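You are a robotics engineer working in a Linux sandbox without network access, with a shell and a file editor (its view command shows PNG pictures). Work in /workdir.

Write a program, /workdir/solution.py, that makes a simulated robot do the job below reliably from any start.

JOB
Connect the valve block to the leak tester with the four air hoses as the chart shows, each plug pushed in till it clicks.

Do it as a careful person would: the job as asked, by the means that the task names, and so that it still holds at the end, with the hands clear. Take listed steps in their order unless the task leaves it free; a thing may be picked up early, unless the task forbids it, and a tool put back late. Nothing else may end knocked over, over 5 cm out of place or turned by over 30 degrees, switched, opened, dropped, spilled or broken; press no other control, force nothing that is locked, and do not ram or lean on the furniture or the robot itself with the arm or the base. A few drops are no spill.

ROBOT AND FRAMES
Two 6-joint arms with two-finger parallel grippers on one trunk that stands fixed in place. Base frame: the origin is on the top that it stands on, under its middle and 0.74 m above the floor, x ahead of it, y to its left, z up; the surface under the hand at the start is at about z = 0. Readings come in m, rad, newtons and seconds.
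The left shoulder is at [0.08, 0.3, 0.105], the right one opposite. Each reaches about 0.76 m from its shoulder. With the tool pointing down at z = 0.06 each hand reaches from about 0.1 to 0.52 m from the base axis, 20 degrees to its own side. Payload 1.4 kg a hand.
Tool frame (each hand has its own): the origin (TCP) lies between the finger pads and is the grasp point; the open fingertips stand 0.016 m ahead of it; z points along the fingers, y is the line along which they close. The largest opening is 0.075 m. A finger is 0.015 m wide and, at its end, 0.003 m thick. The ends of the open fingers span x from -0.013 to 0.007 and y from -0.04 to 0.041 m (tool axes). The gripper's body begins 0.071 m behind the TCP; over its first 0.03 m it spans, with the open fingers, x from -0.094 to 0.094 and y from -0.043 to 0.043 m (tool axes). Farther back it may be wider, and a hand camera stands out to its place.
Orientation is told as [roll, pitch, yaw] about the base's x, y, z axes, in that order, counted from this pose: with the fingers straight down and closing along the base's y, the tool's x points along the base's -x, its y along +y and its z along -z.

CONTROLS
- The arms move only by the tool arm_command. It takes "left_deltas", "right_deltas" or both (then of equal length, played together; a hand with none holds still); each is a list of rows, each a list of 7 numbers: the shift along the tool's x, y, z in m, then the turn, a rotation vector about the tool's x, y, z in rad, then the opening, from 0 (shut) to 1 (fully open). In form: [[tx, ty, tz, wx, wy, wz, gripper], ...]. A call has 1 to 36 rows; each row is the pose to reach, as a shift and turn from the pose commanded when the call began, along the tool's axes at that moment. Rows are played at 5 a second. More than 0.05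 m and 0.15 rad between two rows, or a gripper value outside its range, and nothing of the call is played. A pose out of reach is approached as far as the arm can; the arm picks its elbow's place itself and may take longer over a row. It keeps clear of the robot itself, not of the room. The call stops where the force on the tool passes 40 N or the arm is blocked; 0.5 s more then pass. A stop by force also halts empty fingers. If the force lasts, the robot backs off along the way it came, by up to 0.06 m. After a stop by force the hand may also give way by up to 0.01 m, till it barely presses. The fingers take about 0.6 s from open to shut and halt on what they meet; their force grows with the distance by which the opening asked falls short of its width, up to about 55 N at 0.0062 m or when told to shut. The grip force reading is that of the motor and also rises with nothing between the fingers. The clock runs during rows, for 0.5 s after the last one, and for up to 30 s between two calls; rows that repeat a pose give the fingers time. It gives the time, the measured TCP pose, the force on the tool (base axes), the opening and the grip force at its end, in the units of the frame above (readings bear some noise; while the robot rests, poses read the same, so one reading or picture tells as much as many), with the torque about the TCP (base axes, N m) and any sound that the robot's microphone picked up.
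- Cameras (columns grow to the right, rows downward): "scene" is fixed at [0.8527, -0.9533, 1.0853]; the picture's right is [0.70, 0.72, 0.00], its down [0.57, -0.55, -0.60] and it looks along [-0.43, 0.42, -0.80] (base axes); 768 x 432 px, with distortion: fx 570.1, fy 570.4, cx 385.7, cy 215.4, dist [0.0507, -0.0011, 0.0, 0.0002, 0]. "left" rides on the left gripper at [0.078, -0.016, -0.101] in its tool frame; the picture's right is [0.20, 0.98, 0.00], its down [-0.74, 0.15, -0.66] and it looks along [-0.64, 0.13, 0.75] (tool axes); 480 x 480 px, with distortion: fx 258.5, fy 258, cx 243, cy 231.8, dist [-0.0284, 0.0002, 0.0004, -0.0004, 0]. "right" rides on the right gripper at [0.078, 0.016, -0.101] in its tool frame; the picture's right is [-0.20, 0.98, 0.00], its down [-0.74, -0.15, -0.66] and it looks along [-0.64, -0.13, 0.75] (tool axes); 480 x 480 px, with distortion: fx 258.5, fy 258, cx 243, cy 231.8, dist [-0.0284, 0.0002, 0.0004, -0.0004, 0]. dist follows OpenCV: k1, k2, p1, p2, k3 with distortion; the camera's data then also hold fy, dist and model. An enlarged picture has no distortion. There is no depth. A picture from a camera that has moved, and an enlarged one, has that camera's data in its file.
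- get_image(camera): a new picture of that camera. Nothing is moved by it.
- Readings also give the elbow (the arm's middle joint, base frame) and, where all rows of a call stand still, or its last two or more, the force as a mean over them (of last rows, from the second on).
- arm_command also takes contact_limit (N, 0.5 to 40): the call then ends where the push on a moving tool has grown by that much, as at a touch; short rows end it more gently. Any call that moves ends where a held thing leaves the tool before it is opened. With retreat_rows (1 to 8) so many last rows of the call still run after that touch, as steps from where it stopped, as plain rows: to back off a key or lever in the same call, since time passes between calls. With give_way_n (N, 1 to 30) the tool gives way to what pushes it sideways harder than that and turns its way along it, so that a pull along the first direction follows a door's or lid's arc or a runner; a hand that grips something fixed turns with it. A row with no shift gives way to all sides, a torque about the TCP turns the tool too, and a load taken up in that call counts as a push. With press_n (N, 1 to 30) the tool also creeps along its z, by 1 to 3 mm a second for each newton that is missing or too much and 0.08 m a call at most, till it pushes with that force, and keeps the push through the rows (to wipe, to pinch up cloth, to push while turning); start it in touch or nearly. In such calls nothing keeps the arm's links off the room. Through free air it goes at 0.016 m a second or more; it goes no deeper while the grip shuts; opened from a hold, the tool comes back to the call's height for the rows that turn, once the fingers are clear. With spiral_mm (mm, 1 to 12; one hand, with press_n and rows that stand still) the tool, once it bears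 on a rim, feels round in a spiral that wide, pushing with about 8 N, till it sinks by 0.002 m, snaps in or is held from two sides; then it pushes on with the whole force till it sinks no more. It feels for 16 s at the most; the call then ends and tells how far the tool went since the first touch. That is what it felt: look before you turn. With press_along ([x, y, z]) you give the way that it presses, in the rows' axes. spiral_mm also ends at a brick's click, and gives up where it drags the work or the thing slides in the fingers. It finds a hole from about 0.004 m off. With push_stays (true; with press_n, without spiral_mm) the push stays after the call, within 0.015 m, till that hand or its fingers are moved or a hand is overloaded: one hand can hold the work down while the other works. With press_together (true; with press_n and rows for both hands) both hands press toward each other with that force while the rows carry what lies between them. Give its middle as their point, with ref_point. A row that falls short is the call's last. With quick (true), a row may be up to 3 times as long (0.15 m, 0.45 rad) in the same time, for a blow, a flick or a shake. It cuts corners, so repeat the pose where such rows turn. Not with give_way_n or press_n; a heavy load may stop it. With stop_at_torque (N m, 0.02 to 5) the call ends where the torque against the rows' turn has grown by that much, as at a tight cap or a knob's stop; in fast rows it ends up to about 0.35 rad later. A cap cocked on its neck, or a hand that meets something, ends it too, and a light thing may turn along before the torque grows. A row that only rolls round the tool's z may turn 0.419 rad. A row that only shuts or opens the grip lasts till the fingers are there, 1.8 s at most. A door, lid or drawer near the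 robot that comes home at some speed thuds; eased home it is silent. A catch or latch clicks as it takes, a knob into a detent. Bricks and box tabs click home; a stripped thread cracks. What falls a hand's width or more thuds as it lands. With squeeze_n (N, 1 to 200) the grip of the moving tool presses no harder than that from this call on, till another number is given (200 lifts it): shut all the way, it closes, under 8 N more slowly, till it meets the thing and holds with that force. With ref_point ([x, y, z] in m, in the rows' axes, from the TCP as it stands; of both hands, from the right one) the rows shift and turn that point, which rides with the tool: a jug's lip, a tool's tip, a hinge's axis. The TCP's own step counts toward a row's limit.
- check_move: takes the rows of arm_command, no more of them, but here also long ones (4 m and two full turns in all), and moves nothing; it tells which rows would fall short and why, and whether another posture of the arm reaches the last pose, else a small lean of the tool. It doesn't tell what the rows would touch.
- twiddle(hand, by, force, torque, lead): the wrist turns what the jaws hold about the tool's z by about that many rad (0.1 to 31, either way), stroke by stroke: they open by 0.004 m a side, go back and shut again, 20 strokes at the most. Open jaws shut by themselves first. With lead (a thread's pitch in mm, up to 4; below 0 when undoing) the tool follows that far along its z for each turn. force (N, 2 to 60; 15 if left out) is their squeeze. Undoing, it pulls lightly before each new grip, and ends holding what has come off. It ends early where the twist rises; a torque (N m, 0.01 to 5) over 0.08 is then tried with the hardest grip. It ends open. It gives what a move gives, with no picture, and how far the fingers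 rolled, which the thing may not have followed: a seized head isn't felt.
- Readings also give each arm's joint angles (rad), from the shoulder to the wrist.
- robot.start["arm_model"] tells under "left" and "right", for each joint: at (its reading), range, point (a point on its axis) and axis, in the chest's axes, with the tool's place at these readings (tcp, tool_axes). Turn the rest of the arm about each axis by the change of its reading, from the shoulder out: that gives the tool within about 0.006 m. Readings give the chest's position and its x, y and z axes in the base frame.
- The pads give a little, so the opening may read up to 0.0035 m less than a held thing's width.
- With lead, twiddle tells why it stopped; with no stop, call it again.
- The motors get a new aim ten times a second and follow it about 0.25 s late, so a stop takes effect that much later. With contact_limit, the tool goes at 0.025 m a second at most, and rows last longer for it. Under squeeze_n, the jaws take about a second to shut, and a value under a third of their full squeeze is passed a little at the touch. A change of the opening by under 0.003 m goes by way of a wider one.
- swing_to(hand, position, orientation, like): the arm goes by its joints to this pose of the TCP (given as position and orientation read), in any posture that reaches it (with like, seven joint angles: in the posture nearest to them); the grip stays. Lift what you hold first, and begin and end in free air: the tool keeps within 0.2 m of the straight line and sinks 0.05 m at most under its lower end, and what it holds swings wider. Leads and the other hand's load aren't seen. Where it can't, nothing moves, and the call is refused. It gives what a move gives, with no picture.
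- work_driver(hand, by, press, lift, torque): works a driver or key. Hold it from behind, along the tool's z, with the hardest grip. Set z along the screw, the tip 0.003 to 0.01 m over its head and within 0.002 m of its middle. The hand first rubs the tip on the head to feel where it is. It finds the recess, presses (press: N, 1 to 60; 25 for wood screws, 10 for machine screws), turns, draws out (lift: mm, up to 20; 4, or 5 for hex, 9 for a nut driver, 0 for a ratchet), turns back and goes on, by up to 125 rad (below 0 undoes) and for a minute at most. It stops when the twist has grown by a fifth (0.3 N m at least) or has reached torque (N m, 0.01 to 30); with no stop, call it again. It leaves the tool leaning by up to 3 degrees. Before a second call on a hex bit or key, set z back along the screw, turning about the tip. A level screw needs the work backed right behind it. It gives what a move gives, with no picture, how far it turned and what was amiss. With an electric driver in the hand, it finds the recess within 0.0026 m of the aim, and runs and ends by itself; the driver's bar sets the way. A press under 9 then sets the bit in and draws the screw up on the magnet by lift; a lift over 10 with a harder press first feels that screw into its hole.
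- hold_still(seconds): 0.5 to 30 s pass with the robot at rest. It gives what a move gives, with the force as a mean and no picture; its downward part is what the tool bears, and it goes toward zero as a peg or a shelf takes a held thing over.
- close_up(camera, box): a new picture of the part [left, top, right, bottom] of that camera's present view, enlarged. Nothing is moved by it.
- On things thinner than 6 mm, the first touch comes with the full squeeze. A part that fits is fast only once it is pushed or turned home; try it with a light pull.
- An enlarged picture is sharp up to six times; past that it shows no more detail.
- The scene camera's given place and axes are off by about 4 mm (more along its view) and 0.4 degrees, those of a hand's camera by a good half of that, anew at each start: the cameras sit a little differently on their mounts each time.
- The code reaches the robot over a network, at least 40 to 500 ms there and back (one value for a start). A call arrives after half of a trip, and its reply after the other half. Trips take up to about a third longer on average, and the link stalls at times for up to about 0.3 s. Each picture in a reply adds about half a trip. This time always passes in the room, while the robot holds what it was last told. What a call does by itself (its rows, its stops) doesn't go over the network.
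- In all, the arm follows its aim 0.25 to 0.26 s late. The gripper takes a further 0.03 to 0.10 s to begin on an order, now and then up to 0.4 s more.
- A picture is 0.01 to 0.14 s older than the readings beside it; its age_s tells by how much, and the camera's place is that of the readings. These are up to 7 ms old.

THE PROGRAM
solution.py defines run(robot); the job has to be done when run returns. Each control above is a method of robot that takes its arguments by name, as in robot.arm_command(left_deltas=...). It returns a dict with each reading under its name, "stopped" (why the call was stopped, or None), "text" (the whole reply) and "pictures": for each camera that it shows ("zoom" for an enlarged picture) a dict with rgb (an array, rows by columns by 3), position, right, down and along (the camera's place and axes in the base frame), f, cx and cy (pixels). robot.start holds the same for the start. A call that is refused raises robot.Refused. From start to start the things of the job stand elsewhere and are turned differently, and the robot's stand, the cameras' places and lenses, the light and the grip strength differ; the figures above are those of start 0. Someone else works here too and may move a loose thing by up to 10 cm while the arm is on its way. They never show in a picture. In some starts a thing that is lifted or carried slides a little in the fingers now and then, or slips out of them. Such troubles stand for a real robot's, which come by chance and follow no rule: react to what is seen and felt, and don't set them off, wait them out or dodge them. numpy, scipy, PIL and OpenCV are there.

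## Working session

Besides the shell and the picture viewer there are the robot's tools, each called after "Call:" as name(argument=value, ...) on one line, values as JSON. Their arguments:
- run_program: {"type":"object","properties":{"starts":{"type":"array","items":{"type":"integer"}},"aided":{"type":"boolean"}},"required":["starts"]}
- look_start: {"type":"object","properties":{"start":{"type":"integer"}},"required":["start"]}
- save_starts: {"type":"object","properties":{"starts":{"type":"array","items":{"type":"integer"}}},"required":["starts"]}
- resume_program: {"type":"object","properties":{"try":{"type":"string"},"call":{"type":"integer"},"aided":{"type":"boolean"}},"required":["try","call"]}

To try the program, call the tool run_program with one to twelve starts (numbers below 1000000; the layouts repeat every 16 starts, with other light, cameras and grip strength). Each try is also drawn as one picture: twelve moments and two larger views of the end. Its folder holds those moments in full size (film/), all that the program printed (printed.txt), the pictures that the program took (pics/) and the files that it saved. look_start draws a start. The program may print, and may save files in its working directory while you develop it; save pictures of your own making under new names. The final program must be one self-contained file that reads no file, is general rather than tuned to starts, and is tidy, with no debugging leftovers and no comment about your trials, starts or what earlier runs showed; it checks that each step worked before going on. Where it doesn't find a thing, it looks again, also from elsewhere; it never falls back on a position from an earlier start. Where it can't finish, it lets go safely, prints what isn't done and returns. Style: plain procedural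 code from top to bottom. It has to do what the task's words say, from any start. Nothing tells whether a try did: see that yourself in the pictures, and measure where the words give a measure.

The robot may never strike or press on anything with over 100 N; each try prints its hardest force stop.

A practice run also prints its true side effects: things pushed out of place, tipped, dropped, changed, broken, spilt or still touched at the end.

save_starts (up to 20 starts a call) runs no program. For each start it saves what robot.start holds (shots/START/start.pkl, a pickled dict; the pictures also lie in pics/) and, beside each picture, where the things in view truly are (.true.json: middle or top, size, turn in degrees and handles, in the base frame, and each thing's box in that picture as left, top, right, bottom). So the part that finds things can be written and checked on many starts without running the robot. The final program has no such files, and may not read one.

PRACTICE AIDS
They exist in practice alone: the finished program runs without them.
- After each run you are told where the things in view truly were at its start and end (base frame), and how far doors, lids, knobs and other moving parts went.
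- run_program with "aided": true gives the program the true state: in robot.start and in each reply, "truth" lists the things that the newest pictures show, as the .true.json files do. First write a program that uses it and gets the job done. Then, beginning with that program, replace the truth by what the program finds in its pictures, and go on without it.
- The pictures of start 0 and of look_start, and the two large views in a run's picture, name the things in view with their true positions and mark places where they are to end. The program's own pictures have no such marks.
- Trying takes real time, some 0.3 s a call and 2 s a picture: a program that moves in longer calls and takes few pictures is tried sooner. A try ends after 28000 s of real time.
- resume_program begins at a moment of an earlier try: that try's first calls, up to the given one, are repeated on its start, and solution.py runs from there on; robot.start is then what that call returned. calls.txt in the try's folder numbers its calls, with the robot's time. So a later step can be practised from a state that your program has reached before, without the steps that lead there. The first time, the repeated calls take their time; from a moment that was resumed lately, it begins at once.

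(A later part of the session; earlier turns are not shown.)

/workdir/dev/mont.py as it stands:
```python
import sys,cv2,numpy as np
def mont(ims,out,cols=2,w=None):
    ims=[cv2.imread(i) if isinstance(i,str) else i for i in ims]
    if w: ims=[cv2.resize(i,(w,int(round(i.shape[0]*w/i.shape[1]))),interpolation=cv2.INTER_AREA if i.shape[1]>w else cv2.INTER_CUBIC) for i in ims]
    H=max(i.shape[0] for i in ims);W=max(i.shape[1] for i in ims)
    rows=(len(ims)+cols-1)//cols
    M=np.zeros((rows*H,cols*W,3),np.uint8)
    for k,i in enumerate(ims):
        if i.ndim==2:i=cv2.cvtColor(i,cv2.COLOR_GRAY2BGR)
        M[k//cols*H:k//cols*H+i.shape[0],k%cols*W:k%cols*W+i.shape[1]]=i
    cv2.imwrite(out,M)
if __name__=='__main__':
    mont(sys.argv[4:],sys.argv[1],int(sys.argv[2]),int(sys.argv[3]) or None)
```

View /workdir/view/a.png

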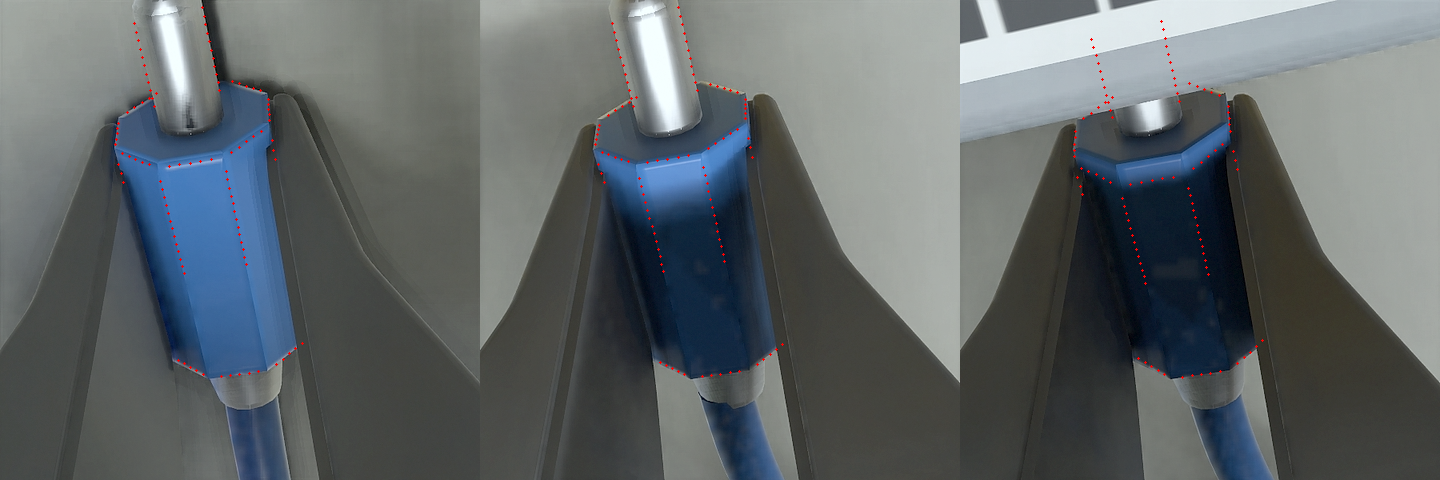

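```bash
cd /workdir; ls; ls dev; wc -l dev/*.py; cat dev/p1_geom.py dev/p2_motion.py dev/dbg.py
```

```text
dev
pics
runs
shots
solution.py
start0
view
T_tester.npy
T_valve.npy
base.py
dbg.py
e1.py
e2.py
e3.py
e4.py
e5.py
e6.py
kin.py
lab.py
lab_emb.py
log.txt
mont.py
p1_geom.py
p2_motion.py
plug.py
polys.pkl
t1.py
t2.py
t3.py
t4.py
t5.py
t6.py
t7.py
t8.py
views.pkl
  105 dev/base.py
   19 dev/dbg.py
   13 dev/e1.py
   12 dev/e2.py
   28 dev/e3.py
   19 dev/e4.py
   43 dev/e5.py
   22 dev/e6.py
   37 dev/kin.py
   89 dev/lab.py
   91 dev/lab_emb.py
   13 dev/mont.py
  143 dev/p1_geom.py
   99 dev/p2_motion.py
   63 dev/plug.py
   35 dev/t1.py
   45 dev/t2.py
   30 dev/t3.py
   12 dev/t4.py
   29 dev/t5.py
   10 dev/t6.py
   22 dev/t7.py
   10 dev/t8.py
  989 total
"""Connect the valve block to the leak tester with four air hoses, as the chart shows."""
import itertools

import cv2
import numpy as np
from scipy.optimize import least_squares
from scipy.spatial.transform import Rotation

# ---------------------------------------------------------------- geometry

UP = np.array([0.0, 0.0, 1.0])
TOOL_DOWN = np.diag([-1.0, 1.0, -1.0])

PORT_STEP = 0.047       # between the ports of a unit; the gap between the units is twice that
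PORT_HEIGHT = 0.0435
PORT_NAMES = ["FILL", "VENT", "CLAMP", "LIFT", "1", "2", "3", "4"]
PORT_PLACES = PORT_STEP * np.array([-4, -3, -2, -1, 1, 2, 3, 4])


def unit(v):
    return np.asarray(v, float) / max(np.linalg.norm(v), 1e-12)


def turn(vector):
    """Rotation matrix of a rotation vector."""
    return cv2.Rodrigues(np.asarray(vector, float))[0]


def turn_of(matrix):
    """Rotation vector of a rotation matrix."""
    return Rotation.from_matrix(matrix).as_rotvec()


def wrap(angle):
    return (angle + np.pi) % (2 * np.pi) - np.pi


def level(heading):
    return np.array([np.cos(heading), np.sin(heading), 0.0])


def tool_axes(heading, pitch=0.0, roll=0.0):
    """Tool over a level line: camera side toward heading, fingers pitched that way, then rolled about the line."""
    return turn(UP * (heading - np.pi)) @ turn([roll, 0, 0]) @ turn([0, pitch, 0]) @ TOOL_DOWN


# ---------------------------------------------------------------- arm model

JOINTS = [0, 1, 3, 4, 5, 6]
LIMIT_MARGIN = 0.06
STRAIGHTEST_ELBOW = 0.6


def arm_model(start, hand):
    given = start["arm_model"][hand]
    chest = np.array(start["chest position"])
    low, high = np.array(given["range"])[JOINTS].T
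    low, high = low + LIMIT_MARGIN, high - LIMIT_MARGIN
    low[2] = STRAIGHTEST_ELBOW
    return {"at": np.array(given["at"])[JOINTS], "low": low, "high": high,
            "points": np.array(given["point"])[JOINTS] + chest,
            "axes": np.array([unit(given["axis"][j]) for j in JOINTS]),
            "tcp": np.array(given["tcp"]) + chest,
            "tool": Rotation.from_matrix(np.array(given["tool_axes"]).T).as_matrix()}


def forward(arm, q):
    """TCP, tool axes, and a point on and the axis of each joint."""
    R, shift, points, axes = np.eye(3), np.zeros(3), [], []
    for point, axis, angle in zip(arm["points"], arm["axes"], q - arm["at"]):
        points.append(R @ point + shift)
        axes.append(R @ axis)
        step = turn(axis * angle)
        shift = shift + R @ (point - step @ point)
        R = R @ step
    return R @ arm["tcp"] + shift, R @ arm["tool"], np.array(points), np.array(axes)


def inverse(arm, position, R, seed=None):
    """Joints for a pose, and by how much they miss it (m, rad). At a limit the orientation yields first."""
    if seed is None:
        out = position - arm["points"][0]
        seed = [np.arctan2(out[1], out[0]) * arm["axes"][0][2], 0.7, 1.4, 0.9, 1.57, 0.0]
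    q = np.clip(seed, arm["low"], arm["high"])
    weight = np.array([1, 1, 1, 0.025, 0.025, 0.025])
    for _ in range(40):
        tcp, tool, points, axes = forward(arm, q)
        error = np.r_[position - tcp, turn_of(R @ tool.T)]
        J = np.vstack([np.cross(axes, tcp - points).T, axes.T]) * weight[:, None]
        free = np.ones(6)
        for _ in range(3):
            Jf = J * free
            step = np.linalg.solve(Jf.T @ Jf + 2e-5 * np.eye(6), Jf.T @ (error * weight))
            held = ((q <= arm["low"]) & (step < 0)) | ((q >= arm["high"]) & (step > 0))
            if not held.any():
                break
            free[held] = 0
        if np.abs(step).max() < 1e-4:
            break
        q = np.clip(q + step * min(1, 0.4 / np.abs(step).max()), arm["low"], arm["high"])
    return q, np.linalg.norm(error[:3]), np.linalg.norm(error[3:])


def equipment_boxes(origin):
    """Boxes (low corner, high corner) of both units; origin is the middle of the port row."""
    valve, tester = -2.5 * PORT_STEP, 2.5 * PORT_STEP
    boxes = [([-0.11, valve - 0.103, -0.05], [0.0, tester + 0.103, 0.039]),
             ([-0.11, valve - 0.09, 0.0], [-0.03, valve + 0.09, 0.09]),
             ([-0.11, tester - 0.02, 0.0], [-0.09, tester + 0.02, 0.209]),
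             ([-0.11, tester - 0.023, 0.158], [-0.036, tester + 0.023, 0.209])]
    return [(origin + low, origin + high) for low, high in boxes]


def arm_spheres(arm, q, opening):
    """Centres and radii of spheres that cover the arm; the first four are the fingertips."""
    tcp, tool, points, axes = forward(arm, q)
    half = opening / 2
    hand = [[x, side * (half + 0.001), 0.014, 0.003] for x in (0.004, -0.003) for side in (-1, 1)]
    for side in (-1, 1):
        hand += [[0.0, side * (half + 0.004), -0.005, 0.007], [0.0, side * (half + 0.007), -0.02, 0.008],
                 [-0.028, side * (half + 0.006), -0.022, 0.008]]
        hand += [[x, side * (half + 0.019), z, 0.011] for x, z in
                 ((-0.004, -0.042), (-0.004, -0.062), (-0.045, -0.05), (-0.085, -0.065))]
        hand += [[x, side * 0.03, -0.088, 0.016] for x in (-0.008, -0.045, -0.08)]
    hand += [[0.078, side * 0.016, -0.101, 0.019] for side in (-1, 1)]
    hand += [[0.04, 0, -0.118, 0.018], [-0.044, 0, -0.13, 0.035]]
    hand = np.array(hand)
    links = [[*(points[1] + (points[2] - points[1]) * s), 0.058] for s in np.linspace(0.2, 1, 9)]
    links += [[*(points[2] + (points[3] - points[2]) * s), 0.05] for s in np.linspace(0.15, 1, 7)]
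    links += [[*(points[4] + axes[4] * s), 0.04] for s in (-0.04, 0.0, 0.03)]
    links = np.array(links)
    return np.vstack([tcp + hand[:, :3] @ tool.T, links[:, :3]]), np.r_[hand[:, 3], links[:, 3]]


def clearance(arm, q, opening, boxes):
    """Least distance of the arm from the boxes and, fingers aside, from the bench."""
    centres, radii = arm_spheres(arm, q, opening)
    least = np.min((centres[:, 2] - radii)[radii > 0.01])
    for low, high in boxes:
        outside = np.maximum(np.maximum(low - centres, centres - high), 0)
        least = min(least, np.min(np.linalg.norm(outside, axis=1) - radii))
    return least


# ---------------------------------------------------------------- motion

FULL_OPENING = 0.075
JOINT_PLAY = np.array([0.008, 0.024, 0.015, 0.018, 0.016, 0.020])   # how far friction lets each joint trail


def make_bot(robot):
    start = robot.start
    hands = ("left", "right")
    bot = {"robot": robot, "reading": start, "boxes": [],
           "arm": {hand: arm_model(start, hand) for hand in hands},
           "opening": {hand: FULL_OPENING for hand in hands}}
    bot["aim"] = {hand: measured(bot, hand) for hand in hands}
    return bot


def measured(bot, hand):
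    reading = bot["reading"]
    R = Rotation.from_euler("xyz", reading[hand + "_orientation"]).as_matrix() @ TOOL_DOWN
    return np.array(reading[hand + "_position"]), R


def joints(bot, hand):
    return np.array(bot["reading"][hand + "_joint angles"])[JOINTS]


def aim_joints(bot, hand):
    arm = bot["arm"][hand]
    wide = dict(arm, low=arm["low"] - LIMIT_MARGIN, high=arm["high"] + LIMIT_MARGIN)
    return inverse(wide, *bot["aim"][hand], seed=joints(bot, hand))[0]


def play(bot, hand, poses, opening=None, **options):
    """Command the poses, one a row. Returns whether all of them were played."""
    if opening is not None:
        bot["opening"][hand] = opening
    grip = float(np.clip(bot["opening"][hand] / FULL_OPENING, 0, 1))
    for first in range(0, len(poses), 36):
        part = poses[first:first + 36]
        origin, axes = bot["aim"][hand]
        rows = [[*(axes.T @ (p - origin)).tolist(), *turn_of(axes.T @ R).tolist(), grip] for p, R in part]
        reply = bot["robot"].arm_command(**{hand + "_deltas": rows}, **options)
        bot["reading"] = reply
        if reply["stopped"] or "out of reach" in reply["text"] or "press_n" in options:
            bot["aim"][hand] = measured(bot, hand)
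            return False
        bot["aim"][hand] = part[-1]
    return True


def joint_route(arm, q, pose, waypoints, step=0.04):
    """Joint angles along straight lines from pose through the waypoints."""
    route = []
    p0, R0 = pose
    for p1, R1 in waypoints:
        spin = turn_of(R1 @ R0.T)
        count = int(max(1, np.ceil(np.linalg.norm(p1 - p0) / step), np.ceil(np.linalg.norm(spin) / 0.13)))
        for s in np.arange(1, count + 1) / count:
            q = inverse(arm, p0 + (p1 - p0) * s, turn(spin * s) @ R0, seed=q)[0]
            route.append(q)
        p0, R0 = p1, R1
    return route


def play_joints(bot, hand, route, opening=None, **options):
    """Go through the joint angles, in rows short enough to be accepted."""
    arm = bot["arm"][hand]
    q0, (p0, R0) = aim_joints(bot, hand), bot["aim"][hand]
    poses = []
    for q1 in route:
        p1, R1 = forward(arm, q1)[:2]
        count = int(np.ceil(max(np.linalg.norm(p1 - p0) / 0.044, np.linalg.norm(turn_of(R1 @ R0.T)) / 0.135, 1e-6)))
        poses += [forward(arm, q0 + (q1 - q0) * s)[:2] for s in np.arange(1, count + 1) / count]
        q0, p0, R0 = q1, p1, R1
    return play(bot, hand, poses, opening, **options)


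def move(bot, hand, waypoints, opening=None, step=0.04, **options):
    route = joint_route(bot["arm"][hand], aim_joints(bot, hand), bot["aim"][hand], waypoints, step)
    return play_joints(bot, hand, route, opening, **options)


def set_opening(bot, hand, opening, **options):
    play(bot, hand, [bot["aim"][hand]], opening, **options)
    return bot["reading"][hand + "_opening"]


def nudge(bot, hand, position, R, steps=1, **options):
    """Short move to a pose as it is read, with each joint led by its friction play."""
    arm = bot["arm"][hand]
    now, aim = joints(bot, hand), aim_joints(bot, hand)
    here, axes = measured(bot, hand)
    model_here, model_axes = forward(arm, now)[:2]
    change = inverse(arm, position + model_here - here, R @ axes.T @ model_axes, seed=now)[0] - now
    lead = np.where(np.abs(change) > 0.002, np.sign(change) * JOINT_PLAY, aim - now)
    route = [now + lead + change * s for s in np.arange(1, steps + 1) / steps]
    return play_joints(bot, hand, route, **options)


import builtins, pickle, time
LOG=open('log.txt','w')
def log(*a): builtins.print(*a,file=LOG,flush=True)
_play=play
def play(bot,hand,poses,opening=None,**options):
    t=time.time(); ok=_play(bot,hand,poses,opening,**options); r=bot['reading']
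    p,R=measured(bot,hand); cp,cR=poses[-1]
    extra=[l for l in r['text'].split('\n') if not l.startswith(('left_','right_','chest','clock','right joints','left joints'))]
    log('  t=%.1f (%.0fs) %s n=%d'%(r['clock'],time.time()-t,hand[0],len(poses)),'at',p.round(4),'err',((p-cp)*1000).round(1),np.degrees(turn_of(R@cR.T)).round(1),'F',r[hand+'_force'],'op',r[hand+'_opening'],r[hand+'_grasp_force'],options or '',extra or '')
    return ok
NSNAP=[0]
def keep(bot,name,r):
    p=list(r['pictures'].values())[0]; NSNAP[0]+=1; name='%03d_%s'%(NSNAP[0],name)
    q=dict(p); q.pop('rgb')
    pickle.dump(dict(pic=q,read={k:v for k,v in bot['reading'].items() if k not in('pictures','arm_model')},truth=r.get('truth')),open(name+'.pkl','wb'))
    cv2.imwrite(name+'.png',p['rgb'][:,:,::-1]); return p
def snap(bot,name,cam='right',box=None):
    return keep(bot,name,bot['robot'].get_image(camera=cam) if box is None else bot['robot'].close_up(camera=cam,box=[float(b) for b in box]))
```

```bash
cd /workdir; cat dev/lab.py; cat dev/plug.py; cat dev/e5.py
```

```text
import numpy as np, cv2
from scipy.spatial.transform import Rotation as Rot
def rot(v): return cv2.Rodrigues(np.asarray(v,float))[0]
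PITCH=0.047
def cam_of(pic):
    return np.array(pic['position'],float), Rot.from_matrix(np.array([pic['right'],pic['down'],pic['along']]).T).as_matrix()
def project(pic,pts,cam=None):
    c,R=cam or cam_of(pic)
    d=(np.asarray(pts,float)-c)@R
    xy=d[...,:2]/np.maximum(d[...,2:],1e-4)
    if 'dist' in pic:
        k1,k2,p1,p2=pic['dist'][:4]; x,y=xy[...,0],xy[...,1]; r2=np.minimum(x*x+y*y,4); k=1+k1*r2+k2*r2*r2
        xy=np.stack([x*k+2*p1*x*y+p2*(r2+2*x*x),y*k+p1*(r2+2*y*y)+2*p2*x*y],-1)
    return xy*[pic['f'],pic.get('fy',pic['f'])]+[pic['cx'],pic['cy']]
def sample(img,uv):
    uv=uv.astype(np.float32)
    return cv2.remap(img,uv[...,0],uv[...,1],cv2.INTER_LINEAR,borderMode=cv2.BORDER_REPLICATE)
def inside(pic,uv,m=2):
    h,w=pic['rgb'].shape[:2]
    return (uv[...,0]>m)&(uv[...,0]<w-1-m)&(uv[...,1]>m)&(uv[...,1]<h-1-m)
LZ=0.0381;LX0=-0.0235;LX1=-0.0052;LY=0.094
def grid(res,ylo=-0.1,yhi=0.1,xlo=-0.027,xhi=-0.002):
    y,x=np.meshgrid(np.arange(ylo+res/2,yhi,res),np.arange(xlo+res/2,xhi,res))
    return np.stack([x,y,0*x+LZ],-1)
def edge_points(polys,step=0.0006):
    P=[];N=[]
    for q in polys:
        for a,b in zip(q,np.roll(q,-1,0)):
            L=np.linalg.norm(b-a); n=max(1,int(L/step)); t=(b-a)/L
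            for s in (np.arange(n)+.5)/n: P.append([*(a+(b-a)*s),LZ]);N.append([t[1],-t[0],0])
    return np.array(P),np.array(N)
def refine(pic,cam,P,N,reaches=(6,4,3,2,2)):
    g=cv2.GaussianBlur(pic['rgb'].astype(np.float32).mean(2),(0,0),0.7)
    c,R=cam
    for reach in reaches:
        uv=project(pic,P,(c,R)); T=project(pic,P+1e-4*np.cross([0,0,1],N),(c,R))-uv
        n=np.stack([T[:,1],-T[:,0]],-1); n/=np.linalg.norm(n,axis=1)[:,None]
        n*=np.sign(((project(pic,P+1e-4*N,(c,R))-uv)*n).sum(1))[:,None]
        ok=inside(pic,uv,reach+2)
        s=np.arange(-reach-1,reach+1.01,0.5)
        prof=sample(g,uv[ok,None]+s[None,:,None]*n[ok,None])
        d=prof[:,2:]-prof[:,:-2]; k=np.argmax(d[:,1:-1],1)+1; i=np.arange(len(k))
        a,b,e=d[i,k-1],d[i,k],d[i,k+1]
        off=s[1:-1][k]+0.25*np.clip((a-e)/np.minimum(a-2*b+e,-1e-6),-1,1)
        good=(b>0.35*np.median(b))&(b>=a)&(b>=e)
        X=P[ok]; mid=X.mean(0); J=[]
        for v in np.eye(3): J.append(((project(pic,X+1e-5*v,(c,R))-uv[ok])*n[ok]).sum(1)/1e-5)
        for v in np.eye(3): J.append(((project(pic,X+1e-4*np.cross(v,X-mid),(c,R))-uv[ok])*n[ok]).sum(1)/1e-4)
        J=np.array(J+[np.ones(len(X))]).T; w=good*1.0
        for _ in range(5):
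            x=np.linalg.solve((J.T*w)@J+np.diag([1e3]*3+[50]*3+[1]),(J.T*w)@off); r=off-J@x
            w=good/(1+(r/(0.15*reach))**2)
        Q=rot(x[3:6]).T; c=mid+Q@(c-mid-x[:3]); R=Q@R
    return (c,R),np.mean(good&(np.abs(r)<0.7)),np.median(np.abs(r)),x[6]
def coarse(pic,cam,polys,y0):
    res=0.0005; g=pic['rgb'].astype(np.float32).mean(2); c,R=cam
    T=np.zeros(grid(res/4).shape[:2],np.uint8)
    cv2.fillPoly(T,[np.round(((q[:,::-1]-[-0.1,-0.027])/(res/4)-.5)*16).astype(np.int32) for q in polys],255,shift=4)
    T=cv2.GaussianBlur(cv2.resize(T,None,fx=.25,fy=.25,interpolation=cv2.INTER_AREA).astype(np.float32),(0,0),1.5)
    lo,hi=max(-0.1,y0-0.055),min(0.1,y0+0.055); i0,i1=int(round((lo+.1)/res)),int(round((hi+.1)/res)); T=T[:,i0:i1]; lo=i0*res-.1; hi=i1*res-.1
    G=grid(res,lo-0.021,hi+0.021,-0.027-0.025,-0.002+0.025); best=(-1,)
    mid=np.array([-0.014,y0,LZ])
    for dz in (-0.016,-0.008,0,0.008,0.016):
        for yaw in (-0.1,-0.05,0,0.05,0.1):
            Q=rot([0,0,yaw]); cc=mid+Q@(c-mid)+[0,0,dz]
            I=cv2.GaussianBlur(sample(g,project(pic,G,(cc,Q@R))),(0,0),1.5)
            _,s,_,(u,v)=cv2.minMaxLoc(cv2.matchTemplate(I,T,cv2.TM_CCOEFF_NORMED))
            if s>best[0]: best=(s,(cc-[v*res-0.025,u*res-0.021,0],Q@R))
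    return best
def polys_from(T,res,eps):
    G=grid(res);T=np.where((abs(G[...,1])<0.09)&(G[...,0]>LX0+.001)&(G[...,0]<LX1-.001),T,1)
    cs,h=cv2.findContours((T>0.5).astype(np.uint8),cv2.RETR_TREE,cv2.CHAIN_APPROX_NONE)
    out=[]
    for c,hh in zip(cs,h[0]):
        if hh[3]<0 or cv2.contourArea(c)*res*res<0.5e-6: continue
        q=cv2.approxPolyDP(c,eps/res,True)[:,0].astype(float)
        out.append(((q+.5)*res+[-0.1,-0.027])[:,::-1])
    return out
def orient(polys):
    # normals (t_y,-t_x) point to the bright side
    res=5e-5;T=np.zeros(grid(res).shape[:2],np.uint8)
    px=lambda q:(q[...,::-1]-[-0.1,-0.027])/res-.5
    cv2.fillPoly(T,[np.round(px(q)).astype(np.int32) for q in polys],255)
    out=[]
    for q in polys:
        P,N=edge_points([q]); v=sample(T,px(P[:,:2]+2e-4*N[:,:2])[None]).mean()
        out.append(q if v>128 else q[::-1])
    return out
RECT=np.array([[LX0,-LY],[LX1,-LY],[LX1,LY],[LX0,LY]])
from lab import *
from p1_geom import unit,turn,turn_of,TOOL_DOWN
import pickle
def load(f):
    d=pickle.load(open(f[:-4]+'.pkl','rb'))
    if 'rgb' not in d['pic']: d['pic']['rgb']=cv2.imread(f[:-4]+'.png')[:,:,::-1].copy()
    return d
def tool_of(d,h='right'):
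    return np.array(d['read'][h+'_position']),Rot.from_euler('xyz',d['read'][h+'_orientation']).as_matrix()@TOOL_DOWN
PLUG_FLATS,PLUG_BODY,PLUG_TIP,TIP_RADIUS=0.014,0.0245,0.015,0.003
ANG=np.pi/8+np.arange(8)*np.pi/4
CORNERS=PLUG_FLATS/2/np.cos(np.pi/8)*np.stack([0*ANG,np.sin(ANG),-np.cos(ANG)],-1)
def plug_edges(eye,bare):
    """points and tangents on the edges seen from eye (plug frame)"""
    P=[];T=[]
    def line(a,b):
        n=max(2,int(np.linalg.norm(b-a)/0.0008))
        for s in (np.arange(n)+.5)/n: P.append(a+(b-a)*s);T.append(unit(b-a))
    back=np.array([-1.,0,0]); side=unit(np.cross(back,eye))
    seen=[unit(CORNERS[i-1]+CORNERS[i])@(eye-CORNERS[i])>0.1*np.linalg.norm(eye) for i in range(8)]
    for i in range(8):
        a,b=CORNERS[i-1],CORNERS[i]; far=(a+b)@eye<0 and abs((a+b)@side)/2<TIP_RADIUS+0.001
        if not far: line(a+(b-a)*.1,b-(b-a)*.1)
        if seen[i]: line(a+(b-a)*.1+back*PLUG_BODY,b-(b-a)*.1+back*PLUG_BODY)
        if seen[i] and seen[(i+1)%8]: line(b+back*0.001,b+back*0.012)
        elif (seen[i] or seen[(i+1)%8]) and bare>0.002: line(b+back*0.001,b+back*min(bare,0.012))
    for s in(-1,1): line(s*side*TIP_RADIUS-back*0.002,s*side*TIP_RADIUS-back*0.011)
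    return np.array(P),np.array(T)
def lifted(pic,blur):
    return cv2.GaussianBlur(np.sqrt(pic['rgb'].astype(np.float32)+4),(0,0),blur)
def normals(pic,X,T):
    uv=project(pic,X); t=project(pic,X+1e-4*T)-uv; t/=np.linalg.norm(t,axis=-1,keepdims=True)
    return uv,np.stack([t[...,1],-t[...,0]],-1)
def fit_held(pic,tcp,R,verbose=False):
    eye=R.T@(pic['position']-tcp)
    P,T=plug_edges(eye-[0.015,0,0.008],0.004)
    img=lifted(pic,2.5); cands=[]
    g=np.mgrid[0.004:0.026:0.0007,-0.002:0.0021:0.001,-0.001:0.0161:0.0007].reshape(3,-1).T
    Ps,Ts=P[::2],T[::2]
    for pitch in np.arange(-0.4,0.41,0.1):
        B=R@turn([0,pitch,0]); X=tcp+(g@R.T)[:,None]+Ps@B.T
        uv=project(pic,X); _,n=normals(pic,X[len(X)//2],Ts@B.T)
        s=np.minimum(np.linalg.norm(sample(img,uv+2*n)-sample(img,uv-2*n),axis=-1),1.5).mean(1)
        k=np.argmax(s); cands.append((s[k],tcp+R@g[k],B))
    out=[]
    img=lifted(pic,1.2)
    for s,F,B in sorted(cands,key=lambda c:-c[0])[:3]:
        for reach in (8,6,4,3,3):
            X=F+P@B.T; uv,n=normals(pic,X,T@B.T)
            st=np.arange(-reach-2,reach+2.1,0.5); prof=sample(img,uv[:,None]+st[None,:,None]*n[:,None])
            d=np.linalg.norm(prof[:,4:]-prof[:,:-4],axis=-1); st=st[2:-2]
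            k=np.argmax(d*(1-0.4*(st/reach)**2),1); i=np.arange(len(k)); top=d[i,k]
            w=np.maximum(d-0.7*top[:,None],0)*(np.abs(st[None]-st[k][:,None])<=2); off=(w*st).sum(1)/(w.sum(1)+1e-9)
            good=np.clip((top-0.15)/0.5,0,1)*inside(pic,uv,reach+2)
            J=[((project(pic,X+1e-5*v)-uv)*n).sum(1)/1e-5 for v in R.T]+[((project(pic,X+1e-4*np.cross(v,X-F))-uv)*n).sum(1)/1e-4 for v in B.T]
            J=np.array(J).T; w=good.copy(); tilt=turn_of(R.T@B); prior=np.diag([1e4,1e4,1e4,1e3,10,3e4])
            for _ in range(5):
                x=np.linalg.solve((J.T*w)@J+prior,(J.T*w)@off-prior@np.r_[0,0,0,tilt*[1,0,1]]); r=off-J@x; w=good/(1+(r/(0.3*reach))**2)
            F=F+R@x[:3]; B=B@turn(x[3:])
        out.append((np.mean(good*(np.abs(r)<1.5)),F,B,s))
    if verbose:
        for q,F,B,s in out: print('   %.2f %.2f'%(q,s),(R.T@(F-tcp)*1000).round(1),np.degrees(turn_of(R.T@B)).round(1))
    return max(out,key=lambda o:o[0]),P
def label_cam(bot,k,name):
    pic=snap(bot,name); u='valve' if k<4 else 'tester'
    O=np.array([0.31,-0.29+(-2.5 if k<4 else 2.5)*PITCH,0.0435])
    c,R=cam_of(pic); s,cam=coarse(pic,(c-O,R),POLYS[u],np.clip(c[1]-O[1]-0.015,-0.08,0.08))
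    cam,fr,med,dil=refine(pic,cam,*edge_points(POLYS[u]),(8,6,4,3,2,2))
    log('label %.2f %.2f'%(s,fr),((cam[0]+O-c)*1000).round(1),np.degrees(turn_of(cam[1]@R.T)).round(2))
    return cam[0]+O,cam[1],c,R
def run(robot):
    bot=make_bot(robot); h='right'
    T=[t for t in robot.start['truth'] if t['name']=='blue hose plug']; c=np.array(min(T,key=lambda t:t['centre'][1])['centre'])
    G=tool_axes(np.radians(-90),np.radians(5)); g=c+[0,0.005,0.009]
    p,R=measured(bot,h)
    move(bot,h,[(np.array([0.32,-0.58,0.13]),tool_axes(np.pi+.3,0)),(g+[0,0,0.05],G)],0.04)
    snap(bot,'hover'); snap(bot,'hoverz',box=[180,100,340,260])
    nudge(bot,h,g+[0,0,0.015],G); log('res',measured(bot,h)[0]-g-[0,0,0.015])
    snap(bot,'low'); snap(bot,'lowz',box=[180,130,340,290])
    nudge(bot,h,g-[0,0,0.012],G,steps=4,contact_limit=4)
    snap(bot,'down')
    set_opening(bot,h,0)
    snap(bot,'shut'); snap(bot,'shutz',box=[205,170,295,260])
    G=tool_axes(np.pi,np.radians(5)); port=np.array([0.31,-0.29-4*0.047,0.0435])
    p,R=measured(bot,h)
    move(bot,h,[(p+[0,0,0.06],R),(port+[0.08,0,0.035],G),(port+[0.055,0,0.01],G)])
    snap(bot,'heldz',box=[205,170,295,260])
    p,R=measured(bot,h); tip_tool=np.array([0.029*np.cos(.087)-0.008*np.sin(.087),0,0.008+0.029*np.sin(.087)])
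    for gap in (0.018,0.010,0.005):
        ct,Rt,cr,Rr=label_cam(bot,0,'label'); p,R=measured(bot,h)
        E=Rt@Rr.T; tip=ct+E@(p+R@tip_tool-cr); axis=E@R@np.array([np.cos(.087),0,np.sin(.087)])
        log('tip-port',((tip-port)*1000).round(1),'axis',axis.round(3))
        w=np.cross(axis,[-1,0,0]); Q=turn(w)
        nudge(bot,h,p+(port+[gap,0,0]-tip)+(tip-(ct+E@(p-cr)))-Q@(tip-(ct+E@(p-cr))),Q@R)
    ct,Rt,cr,Rr=label_cam(bot,0,'label'); p,R=measured(bot,h)
    E=Rt@Rr.T; tip=ct+E@(p+R@tip_tool-cr); log('tip-port',((tip-port)*1000).round(1)); snap(bot,'heldz',box=[205,170,295,260])
    log([t for t in snap_truth(bot) if t['name']=='blue hose plug'])
    d=bot['aim'][h][1].T@np.array([-1.,0,0])
    play(bot,h,[bot['aim'][h]]*3,press_n=20,spiral_mm=4,press_along=d.tolist())
    ct,Rt,cr,Rr=label_cam(bot,0,'label'); p,R=measured(bot,h)
    E=Rt@Rr.T; tip=ct+E@(p+R@tip_tool-cr); log('tip-port',((tip-port)*1000).round(1)); snap(bot,'heldz',box=[205,170,295,260])
    log([t for t in snap_truth(bot) if t['name']=='blue hose plug'])
    set_opening(bot,h,0.03); p,R=measured(bot,h)
    move(bot,h,[(p+[0.01,0,0.04],R),(np.array([0.42,-0.25,0.15]),R)])
    s=robot.start['pictures']['scene']; u,v=project(s,port); snap(bot,'in','scene',[u-64,v-36,u+64,v+36])
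def snap_truth(bot): return bot['robot'].get_image(camera='right')['truth']
```

View /workdir/start0/pics/000_scene.png

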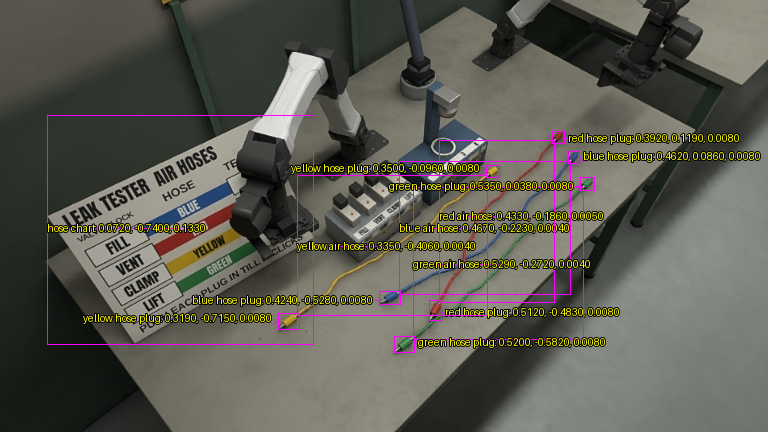

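```bash
cd /workdir; ls runs runs/007_start0 runs/008_start5 shots/0; cat dev/e6.py; cat dev/t2.py; cat runs/007_start0/log.txt | cut -c1-260
```

```text
runs:
002_start2
003_start0
003_start1
004_start0
004_start2
004_start3
004_start5
005_start0
006_start6
007_start0
008_start5

runs/007_start0:
001_hover.pkl
001_hover.png
002_hoverz.pkl
002_hoverz.png
003_low.pkl
003_low.png
004_lowz.pkl
004_lowz.png
005_down.pkl
005_down.png
006_shut.pkl
006_shut.png
007_shutz.pkl
007_shutz.png
008_heldz.pkl
008_heldz.png
009_label.pkl
009_label.png
010_label.pkl
010_label.png
011_label.pkl
011_label.png
012_label.pkl
012_label.png
013_heldz.pkl
013_heldz.png
014_label.pkl
014_label.png
015_heldz.pkl
015_heldz.png
016_in.pkl
016_in.png
calls.txt
film
film.png
log.txt
pics
printed.txt
solution.py

runs/008_start5:
001_push.pkl
001_push.png
002_push.pkl
002_push.png
003_push.pkl
003_push.png
004_push.pkl
004_push.png
005_push.pkl
005_push.png
006_push.pkl
006_push.png
calls.txt
film
film.png
log.txt
pics
printed.txt
rec.pkl
solution.py

shots/0:
pics
start.pkl
def swing(bot,h,p,R):
    t=bot['reading']['clock']
    r=bot['robot'].swing_to(hand=h,position=[float(v) for v in p],orientation=Rotation.from_matrix(R@TOOL_DOWN).as_euler('xyz').tolist(),like=bot['reading'][h+'_joint angles'])
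    bot['reading']=r; bot['aim'][h]=(np.array(p,float),R); log('swing',r['clock']-t,[l for l in r['text'].split('\n') if not l.startswith(('left_','right_','chest','clock'))],measured(bot,h)[0]-p)
def run(robot):
    bot=make_bot(robot); h='right'; arm=bot['arm'][h]
    swing(bot,h,*measured(bot,h))
    G=tool_axes(np.pi,0); rec=[]
    def note(tag):
        r=bot['reading']; rec.append((tag,aim_joints(bot,h),joints(bot,h),r['right_force'],r['right_torque'],r.get('right_mean force')))
    move(bot,h,[(np.array([0.37,-0.41,0.07]),G),(np.array([0.33,-0.41,0.05]),G)],0.0); note('free')
    for x in (0.32,0.31,0.30,0.28,0.26,0.24):
        move(bot,h,[(np.array([x,-0.41,0.05]),G)]*3); note('push'); snap(bot,'push')
    move(bot,h,[(np.array([0.36,-0.41,0.05]),G)]); note('free')
    swing(bot,h,[0.365,-0.41,0.05],G); note('free')
    move(bot,h,[(np.array([0.365,-0.46,0.05]),G)]); note('free')
    for z in (0.02,0.0,-0.015,-0.03):
        move(bot,h,[(np.array([0.375,-0.46,z]),G)]*3); note('down')
    move(bot,h,[(np.array([0.375,-0.49,-0.03]),G)]*3); note('side')
    move(bot,h,[(np.array([0.375,-0.44,-0.03]),G)]*3); note('side')
    move(bot,h,[(np.array([0.375,-0.46,0.06]),G)]); note('free')
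    pickle.dump((arm,rec),open('rec.pkl','wb'))
import pickle,cv2,numpy as np,sys,os
os.chdir('/workdir/dev');sys.path.insert(0,'.')
from mont import mont
from base import *
from builtins import print
from scipy.optimize import least_squares
os.chdir('..')
def rect(p,O,U,V,nu,nv,res):
    a,b=np.meshgrid((np.arange(nu)+.5)*res,(np.arange(nv)+.5)*res)
    uv=proj(p,np.array(O)+a[...,None]*np.array(U)+b[...,None]*np.array(V)).astype(np.float32)
    return cv2.remap(p['rgb'],uv[...,0],uv[...,1],cv2.INTER_CUBIC)
def hexes(p):
    f=p['rgb'].astype(np.float32); f=cv2.GaussianBlur(f,(0,0),0.8)
    sc=(f[...,0]-f[...,2])/(f.sum(2)+20)
    m=((sc>0.13)&(f[...,1]>0.6*f[...,0])).astype(np.uint8)
    cs,_=cv2.findContours(cv2.morphologyEx(m,cv2.MORPH_CLOSE,np.ones((3,3))),cv2.RETR_EXTERNAL,cv2.CHAIN_APPROX_NONE)
    L=[]
    for c in cs:
        M=cv2.moments(cv2.convexHull(c))
        if M['m00']>30: L.append((M['m10']/M['m00'],M['m01']/M['m00'],M['m00']))
    return np.array(L)
S=0.047
P=np.array([[0.31,-0.29+S*k,0.04] for k in(-4,-3,-2,-1,1,2,3,4)])
views={}
for i in (0,2,3,5):
    o=pickle.load(open(f'runs/004_start{i}/out.pkl','rb'))
    p=dict(o['both']); L=hexes(p); 
    best=None
    u=proj(p,P)
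    for l in L:
        d=np.linalg.norm((u-u[0]+l[:2])[:,None]-L[None,:,:2],axis=2); c=d.min(1).sum()
        if best is None or c<best[0]: best=(c,L[d.argmin(1),:2])
    def cam(p,x):
        q=dict(p);q['position']=p['position']+x[:3];R=rot(x[3:])
        for k in('right','down','along'):q[k]=R@p[k]
        return q
    r=least_squares(lambda x:np.r_[(proj(cam(p,x),P)-best[1]).ravel()/0.2,x[3:]/0.005],np.zeros(6))
    print(i,(r.x[:3]*1000).round(1),np.degrees(r.x[3:]).round(2),(r.fun[:16]*0.2).round(1))
    views[i]={k:cam(o[k],r.x) for k in('valve','tester','both')}
pickle.dump(views,open('dev/views.pkl','wb'))
ims=[]
for i in views:
    a=np.hstack([rect(views[i][k],[0.31,y,0.09],[0,1,0],[0,0,-1],760,330,0.0003) for k,y in(('valve',-0.52),('tester',-0.292))])
    ims.append(a[:,:,::-1])
mont(ims[:3],'view/a.png',1)
  t=3.6 (2s) r n=14 at [ 0.4214 -0.5224  0.0653] err [-2.6  0.6 -1.7] [ 1.3  0.5 -2.6] F [3.4, -0.9, 0.7] op 0.0402 0.0  
  t=5.0 (1s) r n=2 at [ 0.4204 -0.5215  0.0295] err [-3.  0. 10.] [ 0.9 -0.6 -1.4] F [0.2, 0.2, 1.1] op 0.0402 0.1  
res [-0.0036  0.0015 -0.0025]
  t=7.2 (1s) r n=4 at [ 0.4211 -0.5237  0.0167] err [-0.1 -3.  23.4] [-0.4 -0.3  0.3] F [0.5, 1.0, 2.8] op 0.0402 0.2 {'contact_limit': 4} ["stopped in row 4 (right hand): the force on the tool changed by as much as was asked; the commanded pose now lies on th
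  t=8.4 (2s) r n=1 at [ 0.4213 -0.5228  0.0168] err [0.2 0.9 0.1] [-0.1  0.2 -0. ] F [0.2, -1.2, 1.0] op 0.014 55.2  
  t=12.5 (9s) r n=16 at [ 0.3566 -0.4717  0.0432] err [ -8.4   6.3 -10.3] [2.3 4.9 1.1] F [3.3, -2.2, -1.5] op 0.0139 55.1  
label 0.77 0.93 [-5.9 10.2  0.2] [ 0.09 -0.82 -3.78]
tip-port [12.2 14.5 -5.2] axis [-0.996  0.045  0.072]
  t=14.0 (4s) r n=1 at [ 0.3598 -0.4826  0.0458] err [-0.3  2.8 -6.4] [ 0.2  2.2 -1.4] F [2.8, -1.9, -0.8] op 0.0139 55.2  
label 0.78 0.94 [-5.3 10.2  0.5] [-0.04 -0.36 -4.03]
tip-port [15.4  1.8 -4. ] axis [-0.999  0.021  0.024]
  t=15.7 (4s) r n=1 at [ 0.3527 -0.4802  0.0479] err [-2.8  4.8 -6.4] [ 0.9  2.7 -0.8] F [4.2, -1.7, 0.4] op 0.0139 54.4  
label 0.77 0.96 [-5.6 10.2  1.4] [ 0.03 -0.36 -3.98]
tip-port [ 8.2  3.9 -1.4] axis [-1.     0.003  0.012]
  t=17.2 (4s) r n=1 at [ 0.3479 -0.4805  0.0459] err [-2.8  4.7 -6.9] [ 0.6  2.5 -0.8] F [3.5, -1.7, 0.4] op 0.0139 55.5  
label 0.78 0.95 [-6.  10.1  1. ] [-0.03 -0.5  -3.92]
tip-port [ 3.5  3.6 -3.7]
[{'name': 'blue hose plug', 'centre': [0.349, -0.48, 0.035], 'size': [0.015, 0.015, 0.048], 'yaw': 85.0, 'tilt': 90, 'foot_top_z': [0.027, 0.043]}, {'name': 'blue hose plug', 'centre': [0.46, 0.058, 0.008], 'size': [0.015, 0.015, 0.048], 'yaw': -1.0, 'tilt': 9
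  t=37.7 (46s) r n=3 at [ 0.332  -0.4811  0.0533] err [-18.7   4.1   0.5] [ -0.8 -12.1   2.2] F [11.3, -3.4, 9.5] op 0.0139 54.6 {'press_n': 20, 'spiral_mm': 4, 'press_along': [0.9945134841679926, 0.08169160314085266, 0.06534073602521898]} ['the right tool wen
label 0.64 0.45 [-6.7  9.3 -3.9] [ 0.83 -4.26 -3.15]
tip-port [-3.7  0.8 -3.4]
[{'name': 'blue hose plug', 'centre': [0.338, -0.483, 0.046], 'size': [0.015, 0.015, 0.048], 'yaw': 11.0, 'tilt': 75, 'foot_top_z': [0.032, 0.059]}, {'name': 'blue hose plug', 'centre': [0.464, 0.048, 0.008], 'size': [0.015, 0.015, 0.048], 'yaw': 7.0, 'tilt': 
  t=39.5 (2s) r n=1 at [ 0.3249 -0.4808  0.0503] err [-7.1  0.3 -3. ] [-0.5  1.7 -1.6] F [8.9, -2.7, 4.8] op 0.0298 0.0  
  t=41.7 (2s) r n=8 at [ 0.392  -0.2552  0.1291] err [-28.   -5.2 -20.9] [ 3.  11.2 -0.7] F [-4.1, 0.0, -2.5] op 0.03 0.1  ['right hand out of reach, approached as far as the arm can: row 8 (row 8: joint 4 at its end (1 is at the shoulder); short by 0.012 m an
```

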